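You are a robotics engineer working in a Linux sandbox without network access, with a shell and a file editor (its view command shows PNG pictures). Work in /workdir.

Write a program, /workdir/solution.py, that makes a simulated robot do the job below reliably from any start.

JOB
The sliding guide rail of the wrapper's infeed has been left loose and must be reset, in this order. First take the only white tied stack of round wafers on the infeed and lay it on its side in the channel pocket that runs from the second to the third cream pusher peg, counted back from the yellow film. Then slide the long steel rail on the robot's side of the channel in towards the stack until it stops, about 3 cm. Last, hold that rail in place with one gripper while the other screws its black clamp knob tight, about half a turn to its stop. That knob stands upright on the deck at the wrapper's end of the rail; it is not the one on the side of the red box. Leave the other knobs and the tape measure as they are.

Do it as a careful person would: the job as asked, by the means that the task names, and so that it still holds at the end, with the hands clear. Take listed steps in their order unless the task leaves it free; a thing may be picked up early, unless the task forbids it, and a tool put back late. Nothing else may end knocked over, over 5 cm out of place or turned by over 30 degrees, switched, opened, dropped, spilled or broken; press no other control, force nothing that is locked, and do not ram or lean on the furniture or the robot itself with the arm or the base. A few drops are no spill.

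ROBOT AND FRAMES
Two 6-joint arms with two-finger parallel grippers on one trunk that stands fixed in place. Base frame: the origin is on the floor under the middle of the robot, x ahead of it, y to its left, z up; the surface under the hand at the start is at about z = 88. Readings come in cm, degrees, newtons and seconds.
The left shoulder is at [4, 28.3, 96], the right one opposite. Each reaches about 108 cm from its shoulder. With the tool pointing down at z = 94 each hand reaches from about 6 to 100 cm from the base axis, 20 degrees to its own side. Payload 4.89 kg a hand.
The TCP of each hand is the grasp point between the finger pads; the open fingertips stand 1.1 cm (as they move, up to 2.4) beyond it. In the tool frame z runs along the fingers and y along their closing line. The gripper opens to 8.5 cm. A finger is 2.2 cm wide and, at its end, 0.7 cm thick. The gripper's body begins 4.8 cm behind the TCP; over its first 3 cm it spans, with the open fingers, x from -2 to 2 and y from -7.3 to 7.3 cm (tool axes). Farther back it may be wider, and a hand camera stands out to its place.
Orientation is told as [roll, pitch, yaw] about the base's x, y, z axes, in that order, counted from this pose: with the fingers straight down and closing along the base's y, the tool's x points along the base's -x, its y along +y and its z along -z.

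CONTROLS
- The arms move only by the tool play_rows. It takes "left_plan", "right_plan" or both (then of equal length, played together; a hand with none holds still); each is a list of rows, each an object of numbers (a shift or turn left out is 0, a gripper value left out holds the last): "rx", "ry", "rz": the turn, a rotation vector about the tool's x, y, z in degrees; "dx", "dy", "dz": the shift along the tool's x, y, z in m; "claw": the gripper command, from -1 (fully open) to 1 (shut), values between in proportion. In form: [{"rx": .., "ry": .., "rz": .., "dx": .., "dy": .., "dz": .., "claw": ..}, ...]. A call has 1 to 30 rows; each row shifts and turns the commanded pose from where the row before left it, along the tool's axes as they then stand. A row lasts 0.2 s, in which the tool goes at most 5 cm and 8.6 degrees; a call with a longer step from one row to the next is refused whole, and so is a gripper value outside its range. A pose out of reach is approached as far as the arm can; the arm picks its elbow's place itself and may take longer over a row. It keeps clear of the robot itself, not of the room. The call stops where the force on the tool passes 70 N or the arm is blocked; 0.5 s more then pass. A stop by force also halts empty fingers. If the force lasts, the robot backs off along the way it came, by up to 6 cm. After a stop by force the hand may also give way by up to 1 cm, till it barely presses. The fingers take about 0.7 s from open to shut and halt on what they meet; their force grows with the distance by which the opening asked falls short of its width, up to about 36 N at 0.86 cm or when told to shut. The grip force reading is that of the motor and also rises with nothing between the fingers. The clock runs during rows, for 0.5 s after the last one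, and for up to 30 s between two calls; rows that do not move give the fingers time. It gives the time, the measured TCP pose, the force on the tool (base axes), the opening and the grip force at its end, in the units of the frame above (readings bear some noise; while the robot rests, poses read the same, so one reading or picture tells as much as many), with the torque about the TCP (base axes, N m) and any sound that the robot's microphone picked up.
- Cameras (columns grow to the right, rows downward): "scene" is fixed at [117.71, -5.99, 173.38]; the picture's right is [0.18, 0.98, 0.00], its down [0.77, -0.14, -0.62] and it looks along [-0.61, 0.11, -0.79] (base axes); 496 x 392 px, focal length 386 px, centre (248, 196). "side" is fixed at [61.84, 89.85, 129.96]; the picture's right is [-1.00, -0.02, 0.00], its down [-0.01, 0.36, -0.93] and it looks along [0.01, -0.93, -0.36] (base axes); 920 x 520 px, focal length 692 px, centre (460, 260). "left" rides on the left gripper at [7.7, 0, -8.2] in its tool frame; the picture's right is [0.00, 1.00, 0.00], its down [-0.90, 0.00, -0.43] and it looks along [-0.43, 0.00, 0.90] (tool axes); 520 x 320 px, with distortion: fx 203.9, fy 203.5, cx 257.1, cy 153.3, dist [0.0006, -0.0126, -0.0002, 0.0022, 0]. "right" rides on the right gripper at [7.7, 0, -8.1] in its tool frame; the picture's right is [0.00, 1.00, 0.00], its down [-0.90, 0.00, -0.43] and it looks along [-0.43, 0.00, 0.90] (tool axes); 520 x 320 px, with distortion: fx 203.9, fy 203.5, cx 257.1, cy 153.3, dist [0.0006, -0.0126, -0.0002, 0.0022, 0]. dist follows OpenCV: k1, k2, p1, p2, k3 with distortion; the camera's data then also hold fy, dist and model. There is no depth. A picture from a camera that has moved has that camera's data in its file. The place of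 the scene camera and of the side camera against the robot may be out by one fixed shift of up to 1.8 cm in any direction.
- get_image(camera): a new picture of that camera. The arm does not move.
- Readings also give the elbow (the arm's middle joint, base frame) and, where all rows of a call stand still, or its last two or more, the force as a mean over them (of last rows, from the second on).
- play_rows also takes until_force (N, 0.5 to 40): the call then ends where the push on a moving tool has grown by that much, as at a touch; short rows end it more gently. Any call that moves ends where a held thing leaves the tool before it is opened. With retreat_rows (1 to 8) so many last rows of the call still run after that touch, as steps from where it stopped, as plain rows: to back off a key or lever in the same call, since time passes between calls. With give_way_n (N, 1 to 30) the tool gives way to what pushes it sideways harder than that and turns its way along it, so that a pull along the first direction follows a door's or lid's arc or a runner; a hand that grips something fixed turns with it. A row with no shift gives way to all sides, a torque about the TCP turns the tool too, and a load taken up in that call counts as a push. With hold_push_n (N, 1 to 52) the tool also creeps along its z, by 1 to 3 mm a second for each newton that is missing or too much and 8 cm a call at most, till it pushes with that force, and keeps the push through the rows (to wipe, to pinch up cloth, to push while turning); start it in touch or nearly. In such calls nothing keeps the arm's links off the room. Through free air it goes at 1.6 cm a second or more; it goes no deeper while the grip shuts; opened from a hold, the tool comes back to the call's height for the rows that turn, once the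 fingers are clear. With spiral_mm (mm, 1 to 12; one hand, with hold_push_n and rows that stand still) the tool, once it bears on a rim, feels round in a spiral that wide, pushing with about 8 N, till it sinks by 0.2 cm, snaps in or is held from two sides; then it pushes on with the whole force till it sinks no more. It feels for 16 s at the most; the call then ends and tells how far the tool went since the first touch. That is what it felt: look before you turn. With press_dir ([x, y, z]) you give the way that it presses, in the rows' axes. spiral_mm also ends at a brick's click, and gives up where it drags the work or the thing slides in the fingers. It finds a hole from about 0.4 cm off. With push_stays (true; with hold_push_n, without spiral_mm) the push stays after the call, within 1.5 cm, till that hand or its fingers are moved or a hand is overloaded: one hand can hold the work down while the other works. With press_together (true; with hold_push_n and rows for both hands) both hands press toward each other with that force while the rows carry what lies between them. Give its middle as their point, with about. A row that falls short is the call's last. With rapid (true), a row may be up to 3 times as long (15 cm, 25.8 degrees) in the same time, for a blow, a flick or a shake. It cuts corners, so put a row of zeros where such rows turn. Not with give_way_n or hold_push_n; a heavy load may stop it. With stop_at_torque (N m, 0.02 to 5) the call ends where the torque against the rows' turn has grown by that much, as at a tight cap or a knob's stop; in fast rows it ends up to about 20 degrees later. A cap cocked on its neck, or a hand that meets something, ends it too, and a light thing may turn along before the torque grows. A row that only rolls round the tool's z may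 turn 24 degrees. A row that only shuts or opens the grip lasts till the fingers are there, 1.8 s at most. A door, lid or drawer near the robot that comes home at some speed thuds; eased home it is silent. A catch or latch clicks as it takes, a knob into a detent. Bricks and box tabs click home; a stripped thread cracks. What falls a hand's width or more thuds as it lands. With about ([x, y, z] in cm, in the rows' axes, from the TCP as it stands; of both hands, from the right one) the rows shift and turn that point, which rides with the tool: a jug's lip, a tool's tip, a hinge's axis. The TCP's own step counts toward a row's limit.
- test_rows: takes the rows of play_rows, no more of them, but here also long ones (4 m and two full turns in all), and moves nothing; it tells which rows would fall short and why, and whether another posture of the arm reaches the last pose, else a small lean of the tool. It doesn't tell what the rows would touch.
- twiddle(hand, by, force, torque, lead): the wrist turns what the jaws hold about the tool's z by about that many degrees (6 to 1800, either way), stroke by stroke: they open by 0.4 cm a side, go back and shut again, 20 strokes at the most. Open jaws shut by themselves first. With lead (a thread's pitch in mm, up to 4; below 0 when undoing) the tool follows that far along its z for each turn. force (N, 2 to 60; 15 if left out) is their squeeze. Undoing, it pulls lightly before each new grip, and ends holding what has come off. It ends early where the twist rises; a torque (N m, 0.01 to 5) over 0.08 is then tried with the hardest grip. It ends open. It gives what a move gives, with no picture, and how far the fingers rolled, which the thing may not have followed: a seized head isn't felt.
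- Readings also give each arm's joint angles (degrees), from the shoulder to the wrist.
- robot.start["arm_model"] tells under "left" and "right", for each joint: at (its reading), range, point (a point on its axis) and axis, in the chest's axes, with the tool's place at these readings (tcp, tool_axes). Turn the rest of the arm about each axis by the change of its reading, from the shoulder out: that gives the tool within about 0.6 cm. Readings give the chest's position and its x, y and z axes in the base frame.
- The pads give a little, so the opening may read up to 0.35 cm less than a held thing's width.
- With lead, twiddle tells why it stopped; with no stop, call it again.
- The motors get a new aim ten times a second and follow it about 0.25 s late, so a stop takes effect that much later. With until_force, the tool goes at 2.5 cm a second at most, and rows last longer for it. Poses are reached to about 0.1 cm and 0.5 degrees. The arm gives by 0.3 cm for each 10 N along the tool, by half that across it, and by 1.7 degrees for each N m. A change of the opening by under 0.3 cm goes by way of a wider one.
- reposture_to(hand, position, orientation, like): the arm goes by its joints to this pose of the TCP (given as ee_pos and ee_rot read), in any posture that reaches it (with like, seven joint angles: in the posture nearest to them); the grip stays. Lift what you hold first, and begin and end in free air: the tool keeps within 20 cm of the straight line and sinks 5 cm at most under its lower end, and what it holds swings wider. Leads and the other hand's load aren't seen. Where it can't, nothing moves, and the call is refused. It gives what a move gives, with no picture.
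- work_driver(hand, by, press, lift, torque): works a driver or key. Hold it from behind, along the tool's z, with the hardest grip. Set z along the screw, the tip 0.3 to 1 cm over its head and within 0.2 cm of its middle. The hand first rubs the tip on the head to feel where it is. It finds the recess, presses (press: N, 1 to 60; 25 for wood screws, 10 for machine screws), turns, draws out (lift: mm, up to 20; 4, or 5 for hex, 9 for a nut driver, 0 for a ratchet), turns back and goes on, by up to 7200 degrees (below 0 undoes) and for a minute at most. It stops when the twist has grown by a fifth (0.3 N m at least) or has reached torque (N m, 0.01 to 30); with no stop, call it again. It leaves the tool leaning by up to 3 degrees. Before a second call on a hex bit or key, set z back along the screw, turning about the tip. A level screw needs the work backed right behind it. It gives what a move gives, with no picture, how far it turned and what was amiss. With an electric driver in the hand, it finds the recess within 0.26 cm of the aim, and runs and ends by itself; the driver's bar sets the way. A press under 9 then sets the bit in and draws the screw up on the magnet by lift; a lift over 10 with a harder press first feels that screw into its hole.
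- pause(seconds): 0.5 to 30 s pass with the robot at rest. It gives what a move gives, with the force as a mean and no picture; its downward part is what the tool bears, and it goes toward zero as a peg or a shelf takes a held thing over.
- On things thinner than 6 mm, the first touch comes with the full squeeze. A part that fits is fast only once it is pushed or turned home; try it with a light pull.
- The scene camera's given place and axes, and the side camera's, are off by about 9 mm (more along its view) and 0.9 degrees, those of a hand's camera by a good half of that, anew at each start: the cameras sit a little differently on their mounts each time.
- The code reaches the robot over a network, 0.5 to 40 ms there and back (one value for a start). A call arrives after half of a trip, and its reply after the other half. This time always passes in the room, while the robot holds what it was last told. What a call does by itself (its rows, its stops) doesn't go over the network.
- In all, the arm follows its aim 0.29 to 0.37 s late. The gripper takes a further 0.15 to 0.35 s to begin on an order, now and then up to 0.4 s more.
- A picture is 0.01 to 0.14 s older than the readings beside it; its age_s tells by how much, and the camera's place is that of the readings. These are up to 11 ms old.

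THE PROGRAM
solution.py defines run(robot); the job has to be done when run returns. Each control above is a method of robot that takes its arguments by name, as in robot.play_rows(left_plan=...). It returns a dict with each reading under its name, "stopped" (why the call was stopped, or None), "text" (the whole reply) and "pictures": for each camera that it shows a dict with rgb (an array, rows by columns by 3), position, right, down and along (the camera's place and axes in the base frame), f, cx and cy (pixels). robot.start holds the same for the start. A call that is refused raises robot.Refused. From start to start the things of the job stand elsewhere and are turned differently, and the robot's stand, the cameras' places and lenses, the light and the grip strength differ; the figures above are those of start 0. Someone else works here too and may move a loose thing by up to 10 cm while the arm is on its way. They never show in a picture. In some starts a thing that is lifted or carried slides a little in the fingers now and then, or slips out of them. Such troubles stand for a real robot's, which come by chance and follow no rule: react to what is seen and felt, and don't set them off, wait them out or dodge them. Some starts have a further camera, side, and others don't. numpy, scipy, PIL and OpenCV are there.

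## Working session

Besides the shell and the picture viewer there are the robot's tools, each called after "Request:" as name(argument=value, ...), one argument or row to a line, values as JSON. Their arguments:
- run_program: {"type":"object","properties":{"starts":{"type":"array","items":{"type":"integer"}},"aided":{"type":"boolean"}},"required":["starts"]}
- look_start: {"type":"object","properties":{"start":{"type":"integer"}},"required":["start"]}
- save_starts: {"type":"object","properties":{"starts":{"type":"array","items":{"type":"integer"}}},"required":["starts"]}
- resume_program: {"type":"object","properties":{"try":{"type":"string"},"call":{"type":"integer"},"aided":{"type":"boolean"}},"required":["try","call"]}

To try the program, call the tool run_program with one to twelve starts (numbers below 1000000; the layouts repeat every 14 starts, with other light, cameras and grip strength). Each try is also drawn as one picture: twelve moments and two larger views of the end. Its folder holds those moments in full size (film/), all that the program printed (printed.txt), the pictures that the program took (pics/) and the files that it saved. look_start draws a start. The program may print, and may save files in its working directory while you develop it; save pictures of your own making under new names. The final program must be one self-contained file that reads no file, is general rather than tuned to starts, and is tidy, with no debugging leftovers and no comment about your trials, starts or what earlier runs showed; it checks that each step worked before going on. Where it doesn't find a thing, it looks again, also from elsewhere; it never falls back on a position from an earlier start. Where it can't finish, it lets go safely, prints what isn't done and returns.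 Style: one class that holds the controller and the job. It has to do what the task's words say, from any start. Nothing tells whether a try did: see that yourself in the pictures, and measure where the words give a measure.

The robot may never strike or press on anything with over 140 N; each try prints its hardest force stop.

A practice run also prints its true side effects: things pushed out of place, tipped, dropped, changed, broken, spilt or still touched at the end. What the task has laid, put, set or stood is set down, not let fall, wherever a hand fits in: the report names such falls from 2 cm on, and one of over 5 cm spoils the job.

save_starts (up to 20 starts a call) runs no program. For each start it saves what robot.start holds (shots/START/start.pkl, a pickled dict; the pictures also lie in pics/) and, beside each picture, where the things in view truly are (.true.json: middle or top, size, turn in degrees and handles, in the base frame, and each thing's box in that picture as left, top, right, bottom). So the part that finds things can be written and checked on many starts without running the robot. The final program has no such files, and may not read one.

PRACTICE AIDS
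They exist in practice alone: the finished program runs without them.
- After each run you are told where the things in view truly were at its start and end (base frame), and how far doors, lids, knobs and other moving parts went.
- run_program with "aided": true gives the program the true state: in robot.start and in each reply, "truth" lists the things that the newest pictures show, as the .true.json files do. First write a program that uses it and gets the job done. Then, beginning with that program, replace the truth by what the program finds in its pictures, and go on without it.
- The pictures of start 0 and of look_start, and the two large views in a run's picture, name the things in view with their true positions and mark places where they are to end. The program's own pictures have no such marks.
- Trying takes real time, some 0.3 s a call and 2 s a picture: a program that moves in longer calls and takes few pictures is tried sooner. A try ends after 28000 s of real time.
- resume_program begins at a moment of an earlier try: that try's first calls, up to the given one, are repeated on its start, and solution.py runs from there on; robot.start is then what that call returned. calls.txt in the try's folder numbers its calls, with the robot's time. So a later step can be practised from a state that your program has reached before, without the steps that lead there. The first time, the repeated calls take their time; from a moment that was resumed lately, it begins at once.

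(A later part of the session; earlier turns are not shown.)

Request:
run_program(
  starts=[148,149,150,151,152,153,154,155,156,157,158,159],
)

```text
start 148: the program ran to its end; ended at 253 s after 184 calls; force stops 0; side effects: none; picture: runs/025_start148/film.png
truly, at the start (base frame, cm): fanned tied wafer stack middle [79.1, 33.6, 91.7], turned -71.0 degrees; head feed pocket top [80.0, -8.7, 88.0], turned -90.0 degrees; sliding guide rail middle [69.7, 41.2, 90.3], slid to 3.0 (shut 0.0, open 3.0); head clamp knob middle [62.8, -35.0, 90.6], turned to 170.0 degrees (shut 0.0, open 180.0); tape measure middle [41.5, 35.0, 91.3], turned -90.0 degrees; chain pusher middle [80.0, 23.5, 88.2], slid to -0.0 (shut -10.4, open 0.4)
truly, at the end (base frame, cm): fanned tied wafer stack middle [80.0, -8.6, 91.6], turned -90.0 degrees; head feed pocket top [80.0, -8.7, 88.0], turned -90.0 degrees; sliding guide rail middle [72.7, 41.2, 90.3], slid to 0.0 (shut 0.0, open 3.0); head clamp knob middle [62.8, -35.0, 90.6], turned to -0.0 degrees (shut 0.0, open 180.0); tape measure middle [41.5, 35.0, 91.3], turned -90.0 degrees; chain pusher middle [80.0, -19.5, 88.2], slid to -0.0 (shut -10.4, open 0.4); chain pusher middle [80.0, 45.0, 88.2], slid to -0.0 (shut -10.4, open 0.4); chain pusher middle [80.0, -41.0, 88.2], slid to -0.0 (shut -10.4, open 0.4); heater switch middle [45.0, -61.0, 94.1], turned to 60.0 degrees (shut 0.0, open 60.0); chain pusher middle [80.0, 23.5, 88.2], slid to -0.0 (shut -10.4, open 0.4); former width knob middle [68.6, -60.0, 94.0], turned to 0.0 degrees (shut 0.0, open 270.0); start button middle [36.0, -60.0, 93.7], slid to -0.0 (shut 0.0, open 0.5); chain carrier middle [80.5, 33.1, 79.4], slid to 0.0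 (shut -100.8, open 110.4); chain pusher middle [80.0, 33.1, 78.2], slid to -0.0 (shut -0.4, open 10.4); former cheek middle [75.4, -59.3, 92.4], slid to 0.0 (shut 0.0, open 1.2); chain carrier middle [80.5, 23.5, 79.4], slid to 0.0 (shut -110.4, open 100.8)
truly, parts that move: sliding guide rail slides from 0 (shut) to 30 (open) mm: 30 at the start, -0 to 30 on the way, 0 at the end; head clamp knob turns from 0 (shut) to 180 (open) degrees: 170 at the start, -0 to 170 on the way, -0 at the end; chain pusher slides from -104 (shut) to 4 (open) mm: -0 at the start, -0 to -0 on the way, -0 at the end; chain carrier slides from -1438 (shut) to 675 (open) mm: 0 at the start, 0 to 0 on the way, 0 at the end; chain carrier slides from -1223 (shut) to 890 (open) mm: 0 at the start, 0 to 0 on the way, 0 at the end; chain pusher slides from -4 (shut) to 104 (open) mm: -0 at the start, -0 to -0 on the way, -0 at the end; former cheek slides from 0 (shut) to 12 (open) mm: 0 at the start, 0 to 0 on the way, 0 at the end; former width knob turns from 0 (shut) to 270 (open) degrees: 0 at the start, 0 to 0 on the way, 0 at the end
Done.

start 149: the program ran to its end; ended at 207 s after 147 calls; force stops 0; side effects: none; picture: runs/025_start149/film.png
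truly, at the start (base frame, cm): fanned tied wafer stack middle [78.7, 24.4, 91.7], turned -175.0 degrees; head feed pocket top [80.0, -13.7, 88.0], turned -90.0 degrees; sliding guide rail middle [69.7, 36.2, 90.3], slid to 3.0 (shut 0.0, open 3.0); head clamp knob middle [62.8, -40.0, 90.6], turned to 170.0 degrees (shut 0.0, open 180.0); tape measure middle [47.0, 24.8, 91.3], turned -90.0 degrees; chain pusher middle [80.0, -24.5, 88.2], slid to -0.0 (shut -10.4, open 0.4)
truly, at the end (base frame, cm): fanned tied wafer stack middle [80.0, -13.6, 91.6], turned -90.0 degrees; head feed pocket top [80.0, -13.7, 88.0], turned -90.0 degrees; sliding guide rail middle [72.7, 36.2, 90.3], slid to -0.0 (shut 0.0, open 3.0); head clamp knob middle [62.8, -40.0, 90.6], turned to -0.0 degrees (shut 0.0, open 180.0); tape measure middle [47.0, 24.8, 91.3], turned -90.0 degrees; chain pusher middle [80.0, -24.5, 88.2], slid to -0.0 (shut -10.4, open 0.4); chain pusher middle [80.0, 40.0, 88.2], slid to -0.0 (shut -10.4, open 0.4); chain pusher middle [80.0, -46.0, 88.2], slid to -0.0 (shut -10.4, open 0.4); heater switch middle [45.0, -66.0, 94.1], turned to 60.0 degrees (shut 0.0, open 60.0); chain pusher middle [80.0, 18.5, 88.2], slid to -0.0 (shut -10.4, open 0.4); former width knob middle [68.6, -65.0, 94.0], turned to 0.0 degrees (shut 0.0, open 270.0); start button middle [36.0, -65.0, 93.7], slid to -0.0 (shut 0.0, open 0.5); chain carrier middle [80.4, -36.4, 79.4], slid to 0.0 (shut -165.3, open 46.0); chain carrier middle [80.5, 28.1, 79.4], slid to 0.0 (shut -100.8, open 110.4); former cheek middle [75.4, -64.3, 92.4], slid to 0.0 (shut 0.0, open 1.2); chain carrier middle [80.5, 18.5, 79.4], slid to 0.0 (shut -110.4, open 100.8)
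truly, parts that move: sliding guide rail slides from 0 (shut) to 30 (open) mm: 30 at the start, -0 to 30 on the way, -0 at the end; head clamp knob turns from 0 (shut) to 180 (open) degrees: 170 at the start, -0 to 170 on the way, -0 at the end; chain pusher slides from -104 (shut) to 4 (open) mm: -0 at the start, -0 to -0 on the way, -0 at the end; chain carrier slides from -1008 (shut) to 1104 (open) mm: 0 at the start, 0 to 0 on the way, 0 at the end; chain carrier slides from -1320 (shut) to 793 (open) mm: 0 at the start, 0 to 0 on the way, 0 at the end; chain carrier slides from -1438 (shut) to 675 (open) mm: 0 at the start, 0 to 0 on the way, 0 at the end; chain carrier slides from -1223 (shut) to 890 (open) mm: 0 at the start, 0 to 0 on the way, 0 at the end; chain carrier slides from -1534 (shut) to 578 (open) mm: 0 at the start, 0 to 0 on the way, 0 at the end
Done.

start 150: the program ran to its end; ended at 212 s after 147 calls; force stops 0; side effects: none; picture: runs/025_start150/film.png
truly, at the start (base frame, cm): fanned tied wafer stack middle [78.5, 12.0, 91.7], turned 57.0 degrees; head feed pocket top [80.0, -13.7, 88.0], turned -90.0 degrees; sliding guide rail middle [69.7, 36.3, 90.3], slid to 3.0 (shut 0.0, open 3.0); head clamp knob middle [62.8, -40.0, 90.6], turned to 170.0 degrees (shut 0.0, open 180.0); tape measure middle [32.3, 29.7, 91.3], turned -90.0 degrees
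truly, at the end (base frame, cm): fanned tied wafer stack middle [79.9, -13.8, 91.6], turned 90.0 degrees; head feed pocket top [80.0, -13.7, 88.0], turned -90.0 degrees; sliding guide rail middle [72.7, 36.3, 90.3], slid to 0.0 (shut 0.0, open 3.0); head clamp knob middle [62.8, -40.0, 90.6], turned to -0.0 degrees (shut 0.0, open 180.0); tape measure middle [32.3, 29.7, 91.3], turned -90.0 degrees; chain pusher middle [80.0, -24.5, 88.2], slid to -0.0 (shut -10.4, open 0.4); chain pusher middle [80.0, 40.0, 88.2], slid to -0.0 (shut -10.4, open 0.4); chain pusher middle [80.0, -46.0, 88.2], slid to -0.0 (shut -10.4, open 0.4); heater switch middle [45.0, -66.0, 94.1], turned to 60.0 degrees (shut 0.0, open 60.0); chain pusher middle [80.0, 18.5, 88.2], slid to -0.0 (shut -10.4, open 0.4); former width knob middle [68.7, -65.0, 94.0], turned to 0.0 degrees (shut 0.0, open 270.0); start button middle [36.0, -65.0, 93.7], slid to -0.0 (shut 0.0, open 0.5); former cheek middle [75.4, -64.3, 92.4], slid to 0.0 (shut 0.0, open 1.2)
truly, parts that move: sliding guide rail slides from 0 (shut) to 30 (open) mm: 30 at the start, -0 to 30 on the way, 0 at the end; head clamp knob turns from 0 (shut) to 180 (open) degrees: 170 at the start, -0 to 170 on the way, -0 at the end; chain pusher slides from -104 (shut) to 4 (open) mm: -0 at the start, -0 to -0 on the way, -0 at the end; chain carrier slides from -793 (shut) to 1320 (open) mm: 0 at the start, 0 to 0 on the way, 0 at the end; former cheek slides from 0 (shut) to 12 (open) mm: 0 at the start, 0 to 0 on the way, 0 at the end; former width knob turns from 0 (shut) to 270 (open) degrees: 0 at the start, 0 to 0 on the way, 0 at the end; unwind roller turns from 0 (shut) to 360 (open) degrees: -0.1 at the start, -0.1 to -0.1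 on the way, -0.1 at the end; heater switch turns from 0 (shut) to 60 (open) degrees: 60 at the start, 60 to 60 on the way, 60 at the end
Done.

start 151: the program ran to its end; ended at 219 s after 148 calls; force stops 0; side effects: none; picture: runs/025_start151/film.png
truly, at the start (base frame, cm): fanned tied wafer stack middle [73.4, 33.7, 91.7], turned -99.0 degrees; head feed pocket top [75.0, -13.7, 88.0], turned -90.0 degrees; sliding guide rail middle [64.7, 36.3, 90.3], slid to 3.0 (shut 0.0, open 3.0); head clamp knob middle [57.8, -40.0, 90.6], turned to 170.0 degrees (shut 0.0, open 180.0); chain pusher middle [75.0, 18.6, 88.2], slid to -0.0 (shut -10.4, open 0.4); chain pusher middle [75.0, -24.4, 88.2], slid to -0.0 (shut -10.4, open 0.4); tape measure middle [42.0, 47.9, 91.3], turned -90.0 degrees; chain pusher middle [75.0, -45.9, 88.2], slid to -0.0 (shut -10.4, open 0.4)
truly, at the end (base frame, cm): fanned tied wafer stack middle [75.0, -13.5, 91.6], turned -90.0 degrees; head feed pocket top [75.0, -13.7, 88.0], turned -90.0 degrees; sliding guide rail middle [67.7, 36.3, 90.3], slid to 0.0 (shut 0.0, open 3.0); head clamp knob middle [57.8, -40.0, 90.6], turned to 0.0 degrees (shut 0.0, open 180.0); tape measure middle [42.0, 47.9, 91.3], turned -90.0 degrees; chain pusher middle [75.0, 40.1, 88.2], slid to -0.0 (shut -10.4, open 0.4); chain pusher middle [75.0, -24.4, 88.2], slid to -0.0 (shut -10.4, open 0.4); chain pusher middle [75.0, -45.9, 88.2], slid to -0.0 (shut -10.4, open 0.4); chain pusher middle [75.0, 18.6, 88.2], slid to -0.0 (shut -10.4, open 0.4); heater switch middle [40.1, -66.0, 94.1], turned to 60.0 degrees (shut 0.0, open 60.0); start button middle [31.0, -65.0, 93.7], slid to -0.0 (shut 0.0, open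 0.5); former width knob middle [63.7, -65.0, 94.0], turned to 0.0 degrees (shut 0.0, open 270.0); former cheek middle [70.5, -64.3, 92.4], slid to 0.0 (shut 0.0, open 1.2); chain pusher middle [75.0, -2.9, 88.2], slid to -0.0 (shut -10.4, open 0.4)
truly, parts that move: sliding guide rail slides from 0 (shut) to 30 (open) mm: 30 at the start, -0 to 30 on the way, 0 at the end; head clamp knob turns from 0 (shut) to 180 (open) degrees: 170 at the start, -0 to 170 on the way, 0 at the end; chain pusher slides from -104 (shut) to 4 (open) mm: -0 at the start, -0 to -0 on the way, -0 at the end; chain carrier slides from -1008 (shut) to 1104 (open) mm: 0 at the start, 0 to 0 on the way, 0 at the end; chain carrier slides from -1320 (shut) to 793 (open) mm: 0 at the start, 0 to 0 on the way, 0 at the end; chain carrier slides from -1438 (shut) to 675 (open) mm: 0 at the start, 0 to 0 on the way, 0 at the end; chain carrier slides from -1223 (shut) to 890 (open) mm: 0 at the start, 0 to 0 on the way, 0 at the end; chain carrier slides from -1534 (shut) to 578 (open) mm: 0 at the start, 0 to 0 on the way, 0 at the end
Done.

start 152: the program ran to its end; ended at 235 s after 165 calls; force stops 0; side effects: none; picture: runs/025_start152/film.png
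truly, at the start (base frame, cm): fanned tied wafer stack middle [73.2, 19.4, 91.7], turned 99.0 degrees; head feed pocket top [75.0, -18.7, 88.0], turned -90.0 degrees; sliding guide rail middle [64.7, 31.3, 90.3], slid to 3.0 (shut 0.0, open 3.0); head clamp knob middle [57.8, -45.0, 90.6], turned to 170.0 degrees (shut 0.0, open 180.0); tape measure middle [35.6, 24.4, 91.3], turned -94.0 degrees; chain pusher middle [75.0, -29.5, 88.2], slid to -0.0 (shut -10.4, open 0.4)
truly, at the end (base frame, cm): fanned tied wafer stack middle [75.0, -18.9, 91.6], turned 90.0 degrees; head feed pocket top [75.0, -18.7, 88.0], turned -90.0 degrees; sliding guide rail middle [67.7, 31.3, 90.3], slid to 0.0 (shut 0.0, open 3.0); head clamp knob middle [57.8, -45.0, 90.6], turned to 0.0 degrees (shut 0.0, open 180.0); tape measure middle [35.6, 24.4, 91.3], turned -94.0 degrees; chain pusher middle [75.0, -29.5, 88.2], slid to -0.0 (shut -10.4, open 0.4); chain pusher middle [75.0, 35.0, 88.2], slid to -0.0 (shut -10.4, open 0.4); chain pusher middle [75.0, -51.0, 88.2], slid to -0.0 (shut -10.4, open 0.4); chain pusher middle [75.0, 13.5, 88.2], slid to -0.0 (shut -10.4, open 0.4); heater switch middle [40.0, -71.0, 94.1], turned to 60.0 degrees (shut 0.0, open 60.0); start button middle [31.0, -70.0, 93.7], slid to -0.0 (shut 0.0, open 0.5); former width knob middle [63.7, -70.0, 94.0], turned to 0.0 degrees (shut 0.0, open 270.0); chain carrier middle [75.4, -41.3, 79.4], slid to 0.0 (shut -165.3, open 46.0); chain carrier middle [75.4, 23.2, 79.4], slid to 0.0 (shut -100.8, open 110.4); chain carrier middle [75.4, -51.0, 79.4], slid to 0.0 (shut -175.0, open 36.3); chain carrier middle [75.4, 13.5, 79.4], slid to 0.0 (shut -110.4, open 100.8)
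truly, parts that move: sliding guide rail slides from 0 (shut) to 30 (open) mm: 30 at the start, -0 to 30 on the way, 0 at the end; head clamp knob turns from 0 (shut) to 180 (open) degrees: 170 at the start, -0 to 170 on the way, 0 at the end; chain pusher slides from -104 (shut) to 4 (open) mm: -0 at the start, -0 to -0 on the way, -0 at the end; chain carrier slides from -1320 (shut) to 793 (open) mm: 0 at the start, 0 to 0 on the way, 0 at the end; chain carrier slides from -1008 (shut) to 1104 (open) mm: 0 at the start, 0 to 0 on the way, 0 at the end; chain carrier slides from -1223 (shut) to 890 (open) mm: 0 at the start, 0 to 0 on the way, 0 at the end; chain carrier slides from -1438 (shut) to 675 (open) mm: 0 at the start, 0 to 0 on the way, 0 at the end; chain carrier slides from -1534 (shut) to 578 (open) mm: 0 at the start, 0 to 0 on the way, 0 at the end
Done.

start 153: the program ran to its end; ended at 212 s after 147 calls; force stops 0; side effects: none; picture: runs/025_start153/film.png
truly, at the start (base frame, cm): fanned tied wafer stack middle [75.0, 29.6, 91.6], turned -90.0 degrees; head feed pocket top [75.0, -18.7, 88.0], turned -90.0 degrees; sliding guide rail middle [64.7, 31.3, 90.3], slid to 3.0 (shut 0.0, open 3.0); head clamp knob middle [57.8, -45.0, 90.6], turned to 170.0 degrees (shut 0.0, open 180.0); tape measure middle [31.8, 24.5, 91.3], turned -92.0 degrees; chain pusher middle [75.0, -29.4, 88.2], slid to -0.0 (shut -10.4, open 0.4); chain pusher middle [75.0, 13.6, 88.2], slid to -0.0 (shut -10.4, open 0.4); chain pusher middle [75.0, -7.9, 88.2], slid to -0.0 (shut -10.4, open 0.4); chain pusher middle [75.0, -50.9, 88.2], slid to -0.0 (shut -10.4, open 0.4)
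truly, at the end (base frame, cm): fanned tied wafer stack middle [75.0, -18.6, 91.6], turned -90.0 degrees; head feed pocket top [75.0, -18.7, 88.0], turned -90.0 degrees; sliding guide rail middle [67.7, 31.3, 90.3], slid to -0.0 (shut 0.0, open 3.0); head clamp knob middle [57.8, -45.0, 90.6], turned to 0.0 degrees (shut 0.0, open 180.0); tape measure middle [31.8, 24.5, 91.3], turned -92.0 degrees; chain pusher middle [75.0, -29.4, 88.2], slid to -0.0 (shut -10.4, open 0.4); chain pusher middle [75.0, 35.1, 88.2], slid to -0.0 (shut -10.4, open 0.4); chain pusher middle [75.0, -50.9, 88.2], slid to -0.0 (shut -10.4, open 0.4); heater switch middle [40.1, -71.0, 94.1], turned to 60.0 degrees (shut 0.0, open 60.0); chain pusher middle [75.0, 13.6, 88.2], slid to -0.0 (shut -10.4, open 0.4); start button middle [31.0, -70.0, 93.7], slid to -0.0 (shut 0.0, open 0.5); former width knob middle [63.7, -70.0, 94.0], turned to 0.0 degrees (shut 0.0, open 270.0); former cheek middle [70.5, -69.3, 92.4], slid to 0.0 (shut 0.0, open 1.2); stop button middle [31.0, -78.0, 93.7], slid to -0.0 (shut 0.0, open 0.5)
truly, parts that move: sliding guide rail slides from 0 (shut) to 30 (open) mm: 30 at the start, -0 to 30 on the way, -0 at the end; head clamp knob turns from 0 (shut) to 180 (open) degrees: 170 at the start, -0 to 170 on the way, 0 at the end; chain pusher slides from -104 (shut) to 4 (open) mm: -0 at the start, -0 to -0 on the way, -0 at the end; chain carrier slides from -1320 (shut) to 793 (open) mm: 0 at the start, 0 to 0 on the way, 0 at the end; chain carrier slides from -1223 (shut) to 890 (open) mm: 0 at the start, 0 to 0 on the way, 0 at the end; chain carrier slides from -1438 (shut) to 675 (open) mm: 0 at the start, 0 to 0 on the way, 0 at the end; chain carrier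 slides from -793 (shut) to 1320 (open) mm: 0 at the start, 0 to 0 on the way, 0 at the end; chain carrier slides from -1534 (shut) to 578 (open) mm: 0 at the start, 0 to 0 on the way, 0 at the end
Done.

start 154: the program ran to its end; ended at 368 s after 263 calls; force stops 0; side effects: none; picture: runs/025_start154/film.png
truly, at the start (base frame, cm): fanned tied wafer stack middle [80.0, 39.6, 91.6], turned -90.0 degrees; head feed pocket top [80.0, -8.7, 88.0], turned -90.0 degrees; sliding guide rail middle [69.7, 41.2, 90.3], slid to 3.0 (shut 0.0, open 3.0); head clamp knob middle [62.8, -35.0, 90.6], turned to 170.0 degrees (shut 0.0, open 180.0); tape measure middle [47.0, 17.6, 91.3], turned -90.0 degrees; unwind roller middle [80.0, -60.0, 122.5], turned to -0.1 degrees (shut 0.0, open 360.0); chain pusher middle [80.0, -19.5, 88.2], slid to -0.0 (shut -10.4, open 0.4); chain pusher middle [80.0, -41.0, 88.2], slid to -0.0 (shut -10.4, open 0.4); former width knob middle [68.6, -60.0, 94.0], turned to 0.0 degrees (shut 0.0, open 270.0); heater switch middle [45.0, -61.0, 94.1], turned to 60.0 degrees (shut 0.0, open 60.0); chain pusher middle [80.0, 23.5, 88.2], slid to -0.0 (shut -10.4, open 0.4)
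truly, at the end (base frame, cm): fanned tied wafer stack middle [80.0, -9.3, 91.6], turned -90.0 degrees; head feed pocket top [80.0, -8.7, 88.0], turned -90.0 degrees; sliding guide rail middle [72.7, 41.2, 90.3], slid to 0.0 (shut 0.0, open 3.0); head clamp knob middle [62.8, -35.0, 90.6], turned to -0.0 degrees (shut 0.0, open 180.0); tape measure middle [47.0, 17.6, 91.3], turned -90.0 degrees; chain pusher middle [80.0, 45.0, 88.2], slid to -0.0 (shut -10.4, open 0.4); chain pusher middle [80.0, -19.5, 88.2], slid to -0.0 (shut -10.4, open 0.4); chain pusher middle [80.0, -41.0, 88.2], slid to -0.0 (shut -10.4, open 0.4); chain pusher middle [80.0, 23.5, 88.2], slid to -0.0 (shut -10.4, open 0.4); heater switch middle [45.0, -61.0, 94.1], turned to 60.0 degrees (shut 0.0, open 60.0); start button middle [36.0, -60.0, 93.7], slid to -0.0 (shut 0.0, open 0.5); former width knob middle [68.6, -60.0, 94.0], turned to 0.0 degrees (shut 0.0, open 270.0); chain carrier middle [80.5, 33.1, 79.4], slid to 0.0 (shut -100.8, open 110.4); chain pusher middle [80.0, 33.1, 78.2], slid to -0.0 (shut -0.4, open 10.4); chain carrier middle [80.5, 23.5, 79.4], slid to 0.0 (shut -110.4, open 100.8); former cheek middle [75.4, -59.3, 92.4], slid to 0.0 (shut 0.0, open 1.2)
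truly, parts that move: sliding guide rail slides from 0 (shut) to 30 (open) mm: 30 at the start, 0 to 30 on the way, 0 at the end; head clamp knob turns from 0 (shut) to 180 (open) degrees: 170 at the start, -0 to 170 on the way, -0 at the end; unwind roller turns from 0 (shut) to 360 (open) degrees: -0.1 at the start, -0.1 to -0.1 on the way, -0.1 at the end; chain pusher slides from -104 (shut) to 4 (open) mm: -0 at the start, -0 to -0 on the way, -0 at the end; former width knob turns from 0 (shut) to 270 (open) degrees: 0 at the start, 0 to 0 on the way, 0 at the end; heater switch turns from 0 (shut) to 60 (open) degrees: 60 at the start, 60 to 60 on the way, 60 at the end; chain carrier slides from -1438 (shut) to 675 (open) mm: 0 at the start, 0 to 0 on the way, 0 at the end; chain carrier slides from -1104 (shut) to 1008 (open) mm: 0 at the start, 0 to 0 on the way, 0 at the end
Done.

start 155: the program ran to its end; ended at 206 s after 147 calls; force stops 0; side effects: none; picture: runs/025_start155/film.png
truly, at the start (base frame, cm): fanned tied wafer stack middle [83.4, 36.8, 91.8], turned -134.0 degrees; head feed pocket top [85.0, -8.7, 88.0], turned -90.0 degrees; sliding guide rail middle [74.7, 41.2, 90.3], slid to 3.0 (shut 0.0, open 3.0); head clamp knob middle [67.8, -35.0, 90.6], turned to 170.0 degrees (shut 0.0, open 180.0); tape measure middle [69.6, 35.0, 91.4], turned -90.0 degrees; heater switch middle [50.0, -61.0, 94.1], turned to 60.0 degrees (shut 0.0, open 60.0); start button middle [41.0, -60.0, 93.7], slid to -0.0 (shut 0.0, open 0.5); chain pusher middle [85.0, 23.5, 88.2], slid to -0.0 (shut -10.4, open 0.4)
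truly, at the end (base frame, cm): fanned tied wafer stack middle [85.0, -8.8, 91.6], turned -90.0 degrees; head feed pocket top [85.0, -8.7, 88.0], turned -90.0 degrees; sliding guide rail middle [77.7, 41.2, 90.3], slid to 0.0 (shut 0.0, open 3.0); head clamp knob middle [67.8, -35.0, 90.6], turned to 0.0 degrees (shut 0.0, open 180.0); tape measure middle [70.0, 34.9, 91.3], turned -92.0 degrees; chain pusher middle [85.0, 45.0, 88.2], slid to -0.0 (shut -10.4, open 0.4); chain pusher middle [85.0, -19.5, 88.2], slid to -0.0 (shut -10.4, open 0.4); heater switch middle [50.0, -61.0, 94.1], turned to 60.0 degrees (shut 0.0, open 60.0); chain pusher middle [85.0, -41.0, 88.2], slid to -0.0 (shut -10.4, open 0.4); chain pusher middle [85.0, 23.5, 88.2], slid to -0.0 (shut -10.4, open 0.4); start button middle [41.0, -60.0, 93.7], slid to -0.0 (shut 0.0, open 0.5); former width knob middle [73.6, -60.0, 94.0], turned to 0.0 degrees (shut 0.0, open 270.0); chain carrier middle [85.5, 33.1, 79.4], slid to 0.0 (shut -100.8, open 110.4); chain pusher middle [85.0, 33.1, 78.2], slid to -0.0 (shut -0.4, open 10.4); former cheek middle [80.4, -59.3, 92.4], slid to 0.0 (shut 0.0, open 1.2); chain carrier middle [85.5, 23.5, 79.4], slid to 0.0 (shut -110.4, open 100.8)
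truly, parts that move: sliding guide rail slides from 0 (shut) to 30 (open) mm: 30 at the start, 0 to 30 on the way, 0 at the end; head clamp knob turns from 0 (shut) to 180 (open) degrees: 170 at the start, -0 to 170 on the way, 0 at the end; heater switch turns from 0 (shut) to 60 (open) degrees: 60 at the start, 60 to 60 on the way, 60 at the end; start button slides from 0 (shut) to 5 (open) mm: -0 at the start, -0 to -0 on the way, -0 at the end; chain pusher slides from -104 (shut) to 4 (open) mm: -0 at the start, -0 to -0 on the way, -0 at the end; chain carrier slides from -1438 (shut) to 675 (open) mm: 0 at the start, 0 to 0 on the way, 0 at the end; chain carrier slides from -1104 (shut) to 1008 (open) mm: 0 at the start, 0 to 0 on the way, 0 at the end; chain carrier slides from -1320 (shut) to 793 (open) mm: 0 at the start, 0 to 0 on the way, 0 at the end
Done.

start 156: the program ran to its end; ended at 224 s after 153 calls; force stops 0; side effects: none; picture: runs/025_start156/film.png
truly, at the start (base frame, cm): fanned tied wafer stack middle [84.6, 35.9, 91.7], turned -4.0 degrees; head feed pocket top [85.0, -13.7, 88.0], turned -90.0 degrees; sliding guide rail middle [74.7, 36.2, 90.3], slid to 3.0 (shut 0.0, open 3.0); head clamp knob middle [67.8, -40.0, 90.6], turned to 170.0 degrees (shut 0.0, open 180.0); tape measure middle [52.0, 26.5, 91.3], turned -90.0 degrees
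truly, at the end (base frame, cm): fanned tied wafer stack middle [85.0, -13.7, 91.6], turned -90.0 degrees; head feed pocket top [85.0, -13.7, 88.0], turned -90.0 degrees; sliding guide rail middle [77.7, 36.2, 90.3], slid to 0.0 (shut 0.0, open 3.0); head clamp knob middle [67.8, -40.0, 90.6], turned to -0.0 degrees (shut 0.0, open 180.0); tape measure middle [52.0, 26.5, 91.3], turned -90.0 degrees; chain pusher middle [85.0, -24.5, 88.2], slid to -0.0 (shut -10.4, open 0.4); chain pusher middle [85.0, 40.0, 88.2], slid to -0.0 (shut -10.4, open 0.4); chain pusher middle [85.0, -46.0, 88.2], slid to -0.0 (shut -10.4, open 0.4); heater switch middle [50.0, -66.0, 94.1], turned to 60.0 degrees (shut 0.0, open 60.0); chain pusher middle [85.0, 18.5, 88.2], slid to -0.0 (shut -10.4, open 0.4); former width knob middle [73.6, -65.0, 94.0], turned to 0.0 degrees (shut 0.0, open 270.0); start button middle [41.0, -65.0, 93.7], slid to -0.0 (shut 0.0, open 0.5); chain carrier middle [85.4, -36.4, 79.4], slid to 0.0 (shut -165.3, open 46.0); chain carrier middle [85.4, -24.5, 79.4], slid to 0.0 (shut -153.4, open 57.8); chain carrier middle [85.4, -46.0, 79.4], slid to 0.0 (shut -175.0, open 36.3); former cheek middle [80.4, -64.3, 92.4], slid to 0.0 (shut 0.0, open 1.2)
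truly, parts that move: sliding guide rail slides from 0 (shut) to 30 (open) mm: 30 at the start, -0 to 30 on the way, 0 at the end; head clamp knob turns from 0 (shut) to 180 (open) degrees: 170 at the start, -0 to 170 on the way, -0 at the end; chain pusher slides from -104 (shut) to 4 (open) mm: -0 at the start, -0 to -0 on the way, -0 at the end; chain carrier slides from -1320 (shut) to 793 (open) mm: 0 at the start, 0 to 0 on the way, 0 at the end; chain carrier slides from -1438 (shut) to 675 (open) mm: 0 at the start, 0 to 0 on the way, 0 at the end; chain carrier slides from -1104 (shut) to 1008 (open) mm: 0 at the start, 0 to 0 on the way, 0 at the end; chain carrier slides from -1223 (shut) to 890 (open) mm: 0 at the start, 0 to 0 on the way, 0 at the end; chain carrier slides from -1534 (shut) to 578 (open) mm: 0 at the start, 0 to 0 on the way, 0 at the end
Done.

start 157: the program ran to its end; ended at 146 s after 102 calls; force stops 0; side effects: none; picture: runs/025_start157/film.png
truly, at the start (base frame, cm): fanned tied wafer stack middle [83.6, 37.8, 91.7], turned 93.0 degrees; head feed pocket top [85.0, -8.7, 88.0], turned -90.0 degrees; sliding guide rail middle [74.7, 41.2, 90.3], slid to 3.0 (shut 0.0, open 3.0); head clamp knob middle [67.8, -35.0, 90.6], turned to 170.0 degrees (shut 0.0, open 180.0); tape measure middle [45.4, 35.0, 91.3], turned -90.0 degrees; chain pusher middle [85.0, -19.5, 88.2], slid to -0.0 (shut -10.4, open 0.4); heater switch middle [50.0, -61.0, 94.1], turned to 60.0 degrees (shut 0.0, open 60.0)
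truly, at the end (base frame, cm): fanned tied wafer stack middle [83.6, 37.8, 91.7], turned 93.0 degrees; head feed pocket top [85.0, -8.7, 88.0], turned -90.0 degrees; sliding guide rail middle [74.7, 41.2, 90.3], slid to 3.0 (shut 0.0, open 3.0); head clamp knob middle [67.8, -35.0, 90.6], turned to 170.0 degrees (shut 0.0, open 180.0); tape measure middle [45.4, 35.0, 91.3], turned -90.0 degrees; chain pusher middle [85.0, -19.5, 88.2], slid to -0.0 (shut -10.4, open 0.4); chain pusher middle [85.0, 45.0, 88.2], slid to -0.0 (shut -10.4, open 0.4); chain pusher middle [85.0, -41.0, 88.2], slid to -0.0 (shut -10.4, open 0.4); chain pusher middle [85.0, 23.5, 88.2], slid to -0.0 (shut -10.4, open 0.4); heater switch middle [50.0, -61.0, 94.1], turned to 60.0 degrees (shut 0.0, open 60.0); start button middle [41.0, -60.0, 93.7], slid to -0.0 (shut 0.0, open 0.5); former width knob middle [73.6, -60.0, 94.0], turned to 0.0 degrees (shut 0.0, open 270.0); former cheek middle [80.4, -59.3, 92.4], slid to 0.0 (shut 0.0, open 1.2); chain pusher middle [85.0, 2.0, 88.2], slid to -0.0 (shut -10.4, open 0.4); chain pusher middle [85.0, 66.5, 88.2], slid to -0.0 (shut -10.4, open 0.4)
truly, parts that move: sliding guide rail slides from 0 (shut) to 30 (open) mm: 30 at the start, 30 to 30 on the way, 30 at the end; head clamp knob turns from 0 (shut) to 180 (open) degrees: 170 at the start, 170 to 170 on the way, 170 at the end; chain pusher slides from -104 (shut) to 4 (open) mm: -0 at the start, -0 to -0 on the way, -0 at the end; heater switch turns from 0 (shut) to 60 (open) degrees: 60 at the start, 60 to 60 on the way, 60 at the end; chain carrier slides from -1008 (shut) to 1104 (open) mm: 0 at the start, 0 to 0 on the way, 0 at the end; chain carrier slides from -1438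 (shut) to 675 (open) mm: 0 at the start, 0 to 0 on the way, 0 at the end; chain carrier slides from -1104 (shut) to 1008 (open) mm: 0 at the start, 0 to 0 on the way, 0 at the end; chain carrier slides from -1320 (shut) to 793 (open) mm: 0 at the start, 0 to 0 on the way, 0 at the end
Stopped: the wafer stack was not found.
Not done: laying the stack in its pocket, sliding the rail in, tightening the knob, the last check.

start 158: the program ran to its end; ended at 212 s after 147 calls; force stops 0; side effects: none; picture: runs/025_start158/film.png
truly, at the start (base frame, cm): fanned tied wafer stack middle [78.1, 24.0, 91.7], turned 9.0 degrees; head feed pocket top [80.0, -13.7, 88.0], turned -90.0 degrees; sliding guide rail middle [69.7, 36.2, 90.3], slid to 3.0 (shut 0.0, open 3.0); head clamp knob middle [62.8, -40.0, 90.6], turned to 170.0 degrees (shut 0.0, open 180.0); tape measure middle [47.0, 20.7, 91.3], turned -90.0 degrees; chain pusher middle [80.0, 18.5, 88.2], slid to -0.0 (shut -10.4, open 0.4); chain pusher middle [80.0, 40.0, 88.2], slid to -0.0 (shut -10.4, open 0.4)
truly, at the end (base frame, cm): fanned tied wafer stack middle [80.0, -13.7, 91.6], turned 90.0 degrees; head feed pocket top [80.0, -13.7, 88.0], turned -90.0 degrees; sliding guide rail middle [72.7, 36.2, 90.3], slid to 0.0 (shut 0.0, open 3.0); head clamp knob middle [62.8, -40.0, 90.6], turned to -0.0 degrees (shut 0.0, open 180.0); tape measure middle [47.0, 20.7, 91.3], turned -90.0 degrees; chain pusher middle [80.0, 40.0, 88.2], slid to -0.0 (shut -10.4, open 0.4); chain pusher middle [80.0, -24.5, 88.2], slid to -0.0 (shut -10.4, open 0.4); heater switch middle [45.0, -66.0, 94.1], turned to 60.0 degrees (shut 0.0, open 60.0); chain pusher middle [80.0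, 18.5, 88.2], slid to -0.0 (shut -10.4, open 0.4); chain pusher middle [80.0, -46.0, 88.2], slid to -0.0 (shut -10.4, open 0.4); start button middle [36.0, -65.0, 93.7], slid to -0.0 (shut 0.0, open 0.5); former width knob middle [68.6, -65.0, 94.0], turned to 0.0 degrees (shut 0.0, open 270.0); chain carrier middle [80.5, 28.1, 79.4], slid to 0.0 (shut -100.8, open 110.4); chain carrier middle [80.4, -36.4, 79.4], slid to 0.0 (shut -165.3, open 46.0); chain carrier middle [80.5, 18.5, 79.4], slid to 0.0 (shut -110.4, open 100.8); chain carrier middle [80.4, -46.0, 79.4], slid to 0.0 (shut -175.0, open 36.3)
truly, parts that move: sliding guide rail slides from 0 (shut) to 30 (open) mm: 30 at the start, 0 to 30 on the way, 0 at the end; head clamp knob turns from 0 (shut) to 180 (open) degrees: 170 at the start, -0 to 170 on the way, -0 at the end; chain pusher slides from -104 (shut) to 4 (open) mm: -0 at the start, -0 to -0 on the way, -0 at the end; chain carrier slides from -1008 (shut) to 1104 (open) mm: 0 at the start, 0 to 0 on the way, 0 at the end; chain carrier slides from -1320 (shut) to 793 (open) mm: 0 at the start, 0 to 0 on the way, 0 at the end; chain carrier slides from -1438 (shut) to 675 (open) mm: 0 at the start, 0 to 0 on the way, 0 at the end; chain carrier slides from -1223 (shut) to 890 (open) mm: 0 at the start, 0 to 0 on the way, 0 at the end; chain carrier slides from -1534 (shut) to 578 (open) mm: 0 at the start, 0 to 0 on the way, 0 at the end
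Done.

start 159: the program ran to its end; ended at 214 s after 147 calls; force stops 0; side effects: none; picture: runs/025_start159/film.png
truly, at the start (base frame, cm): fanned tied wafer stack middle [79.5, 19.4, 91.7], turned 0.0 degrees; head feed pocket top [80.0, -18.7, 88.0], turned -90.0 degrees; sliding guide rail middle [69.7, 31.2, 90.3], slid to 3.0 (shut 0.0, open 3.0); head clamp knob middle [62.8, -45.0, 90.6], turned to 170.0 degrees (shut 0.0, open 180.0)
truly, at the end (base frame, cm): fanned tied wafer stack middle [79.9, -18.4, 91.6], turned 90.0 degrees; head feed pocket top [80.0, -18.7, 88.0], turned -90.0 degrees; sliding guide rail middle [72.7, 31.2, 90.3], slid to 0.0 (shut 0.0, open 3.0); head clamp knob middle [62.8, -45.0, 90.6], turned to -0.0 degrees (shut 0.0, open 180.0); tape measure middle [47.0, 14.3, 91.3], turned -90.0 degrees; chain pusher middle [80.0, -29.5, 88.2], slid to -0.0 (shut -10.4, open 0.4); chain pusher middle [80.0, 35.0, 88.2], slid to -0.0 (shut -10.4, open 0.4); chain pusher middle [80.0, -51.0, 88.2], slid to -0.0 (shut -10.4, open 0.4); chain pusher middle [80.0, 13.5, 88.2], slid to -0.0 (shut -10.4, open 0.4); heater switch middle [45.0, -71.0, 94.1], turned to 60.0 degrees (shut 0.0, open 60.0); chain carrier middle [80.4, -41.4, 79.4], slid to 0.0 (shut -165.3, open 46.0); chain carrier middle [80.4, -29.5, 79.4], slid to 0.0 (shut -153.4, open 57.8); start button middle [36.0, -70.0, 93.7], slid to -0.0 (shut 0.0, open 0.5); former width knob middle [68.6, -70.0, 94.0], turned to 0.0 degrees (shut 0.0, open 270.0); chain pusher middle [80.0, -41.4, 78.2], slid to -0.0 (shut -0.4, open 10.4); chain carrier middle [80.5, 23.1, 79.4], slid to 0.0 (shut -100.8, open 110.4)
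truly, parts that move: sliding guide rail slides from 0 (shut) to 30 (open) mm: 30 at the start, -0 to 30 on the way, 0 at the end; head clamp knob turns from 0 (shut) to 180 (open) degrees: 170 at the start, -0 to 170 on the way, -0 at the end; chain pusher slides from -104 (shut) to 4 (open) mm: -0 at the start, -0 to -0 on the way, -0 at the end; chain carrier slides from -1320 (shut) to 793 (open) mm: 0 at the start, 0 to 0 on the way, 0 at the end; chain carrier slides from -1008 (shut) to 1104 (open) mm: 0 at the start, 0 to 0 on the way, 0 at the end; chain carrier slides from -1438 (shut) to 675 (open) mm: 0 at the start, 0 to 0 on the way, 0 at the end; chain carrier slides from -1104 (shut) to 1008 (open) mm: 0 at the start, 0 to 0 on the way, 0 at the end; chain carrier slides from -1534 (shut) to 578 (open) mm: 0 at the start, 0 to 0 on the way, 0 at the end
Done.
```

View /workdir/runs/025_start157/film.png

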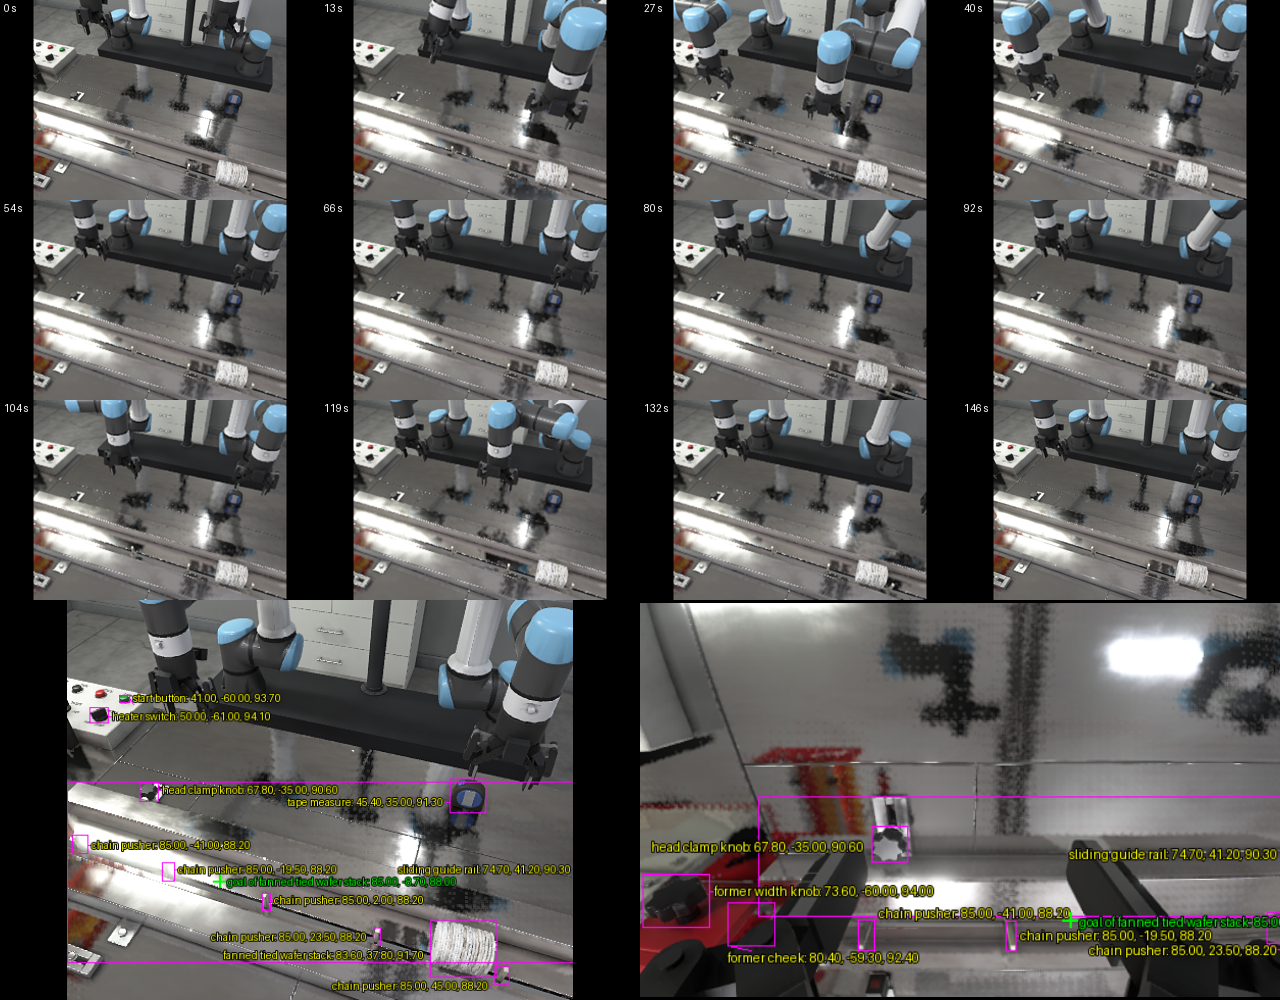

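```bash
cd /workdir && ls runs/025_start157 runs/025_start157/pics | head -80; cat runs/025_start157/calls.txt | cut -c1-120 | head -110; ls dev
```

```text
runs/025_start157:
calls.txt
film
film.png
pics
printed.txt
solution.py

runs/025_start157/pics:
000_left.json
000_left.png
000_right.json
000_right.png
000_scene.json
000_scene.png
000_side.json
000_side.png
003_left.json
003_left.png
004_right.json
004_right.png
008_left.json
008_left.png
009_right.json
009_right.png
013_left.json
013_left.png
014_right.json
014_right.png
018_right.json
018_right.png
021_right.json
021_right.png
025_left.json
025_left.png
026_right.json
026_right.png
029_left.json
029_left.png
030_right.json
030_right.png
034_right.json
034_right.png
037_right.json
037_right.png
042_right.json
042_right.png
047_right.json
047_right.png
052_left.json
052_left.png
058_right.json
058_right.png
062_right.json
062_right.png
067_left.json
067_left.png
072_left.json
072_left.png
077_left.json
077_left.png
083_left.json
083_left.png
087_left.json
087_left.png
092_right.json
092_right.png
098_right.json
098_right.png
102_right.json
102_right.png
107_left.json
107_left.png
112_left.json
112_left.png
117_left.json
117_left.png
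122_left.json
122_left.png
1 1.6 s play_rows
2 2.6 s pause
3 2.6 s get_image
4 2.7 s get_image
5 4.2 s play_rows
6 5.2 s pause
7 5.2 s get_image
8 5.3 s get_image
9 7.7 s play_rows
10 8.7 s pause
11 9.7 s pause
12 9.7 s get_image
13 9.8 s get_image
14 13.4 s play_rows
15 14.4 s pause
16 14.4 s get_image
17 15.8 s play_rows
18 16.8 s pause
19 16.8 s get_image
20 19.4 s play_rows
21 20.4 s pause
22 20.4 s get_image
23 20.4 s get_image
24 23.1 s play_rows
25 24.1 s pause
26 24.2 s get_image
27 24.2 s get_image
28 26.6 s play_rows
29 27.6 s pause
30 27.7 s get_image
31 29.6 s play_rows
32 30.7 s pause
33 30.7 s get_image
34 34.2 s play_rows
35 35.9 s play_rows
36 36.9 s pause
37 36.9 s get_image
38 40.0 s play_rows
39 41.3 s play_rows
40 42.3 s pause
41 42.3 s get_image
42 46.3 s play_rows
43 49.0 s play_rows
44 50.0 s pause
45 50.0 s get_image
46 54.4 s play_rows
47 56.5 s play_rows
48 57.6 s play_rows
49 58.7 s pause
50 58.7 s get_image
51 59.8 s play_rows
52 60.8 s pause
53 60.9 s get_image
54 65.9 s play_rows
55 68.7 s play_rows
56 69.7 s pause
57 69.8 s get_image
58 73.1 s play_rows
59 76.0 s play_rows
60 77.0 s pause
61 77.0 s get_image
62 80.0 s play_rows
63 81.9 s play_rows
64 82.9 s pause
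65 83.0 s get_image
66 86.2 s play_rows
67 88.1 s play_rows
68 89.2 s play_rows
69 90.2 s pause
70 90.2 s get_image
71 91.6 s play_rows
72 92.6 s pause
73 92.6 s get_image
74 98.2 s play_rows
75 100.0 s play_rows
76 101.0 s pause
77 101.0 s get_image
78 104.1 s play_rows
79 106.0 s play_rows
80 107.1 s play_rows
81 108.1 s pause
82 108.1 s get_image
83 109.3 s play_rows
84 110.3 s pause
85 110.3 s get_image
86 116.0 s play_rows
87 119.0 s play_rows
88 120.0 s pause
89 120.1 s get_image
90 123.5 s play_rows
91 125.4 s play_rows
92 126.4 s pause
93 126.4 s get_image
94 129.6 s play_rows
95 132.5 s play_rows
96 133.5 s pause
97 133.5 s get_image
98 136.9 s play_rows
99 138.8 s play_rows
100 139.8 s pause
101 139.8 s get_image
102 145.8 s play_rows
all.pkl
base.py
drop_exp.py
drop_hook.py
e1.py
e2.py
e3.py
e4.py
e5.py
edit.py
evcal.py
evgrasp.py
evstack.py
feat.py
hands.py
hooks.py
kin.py
main_014.py
main_016.py
main_021.py
main_025.py
mkdata.py
mkstack.py
mont.py
off.py
reachrail.py
showstack.py
skew_hook.py
slips_021.png
stacks.pkl
stand_hook.py
story.py
sumlog.py
util.py
vision0.py
vision1.py
vision2.py
```

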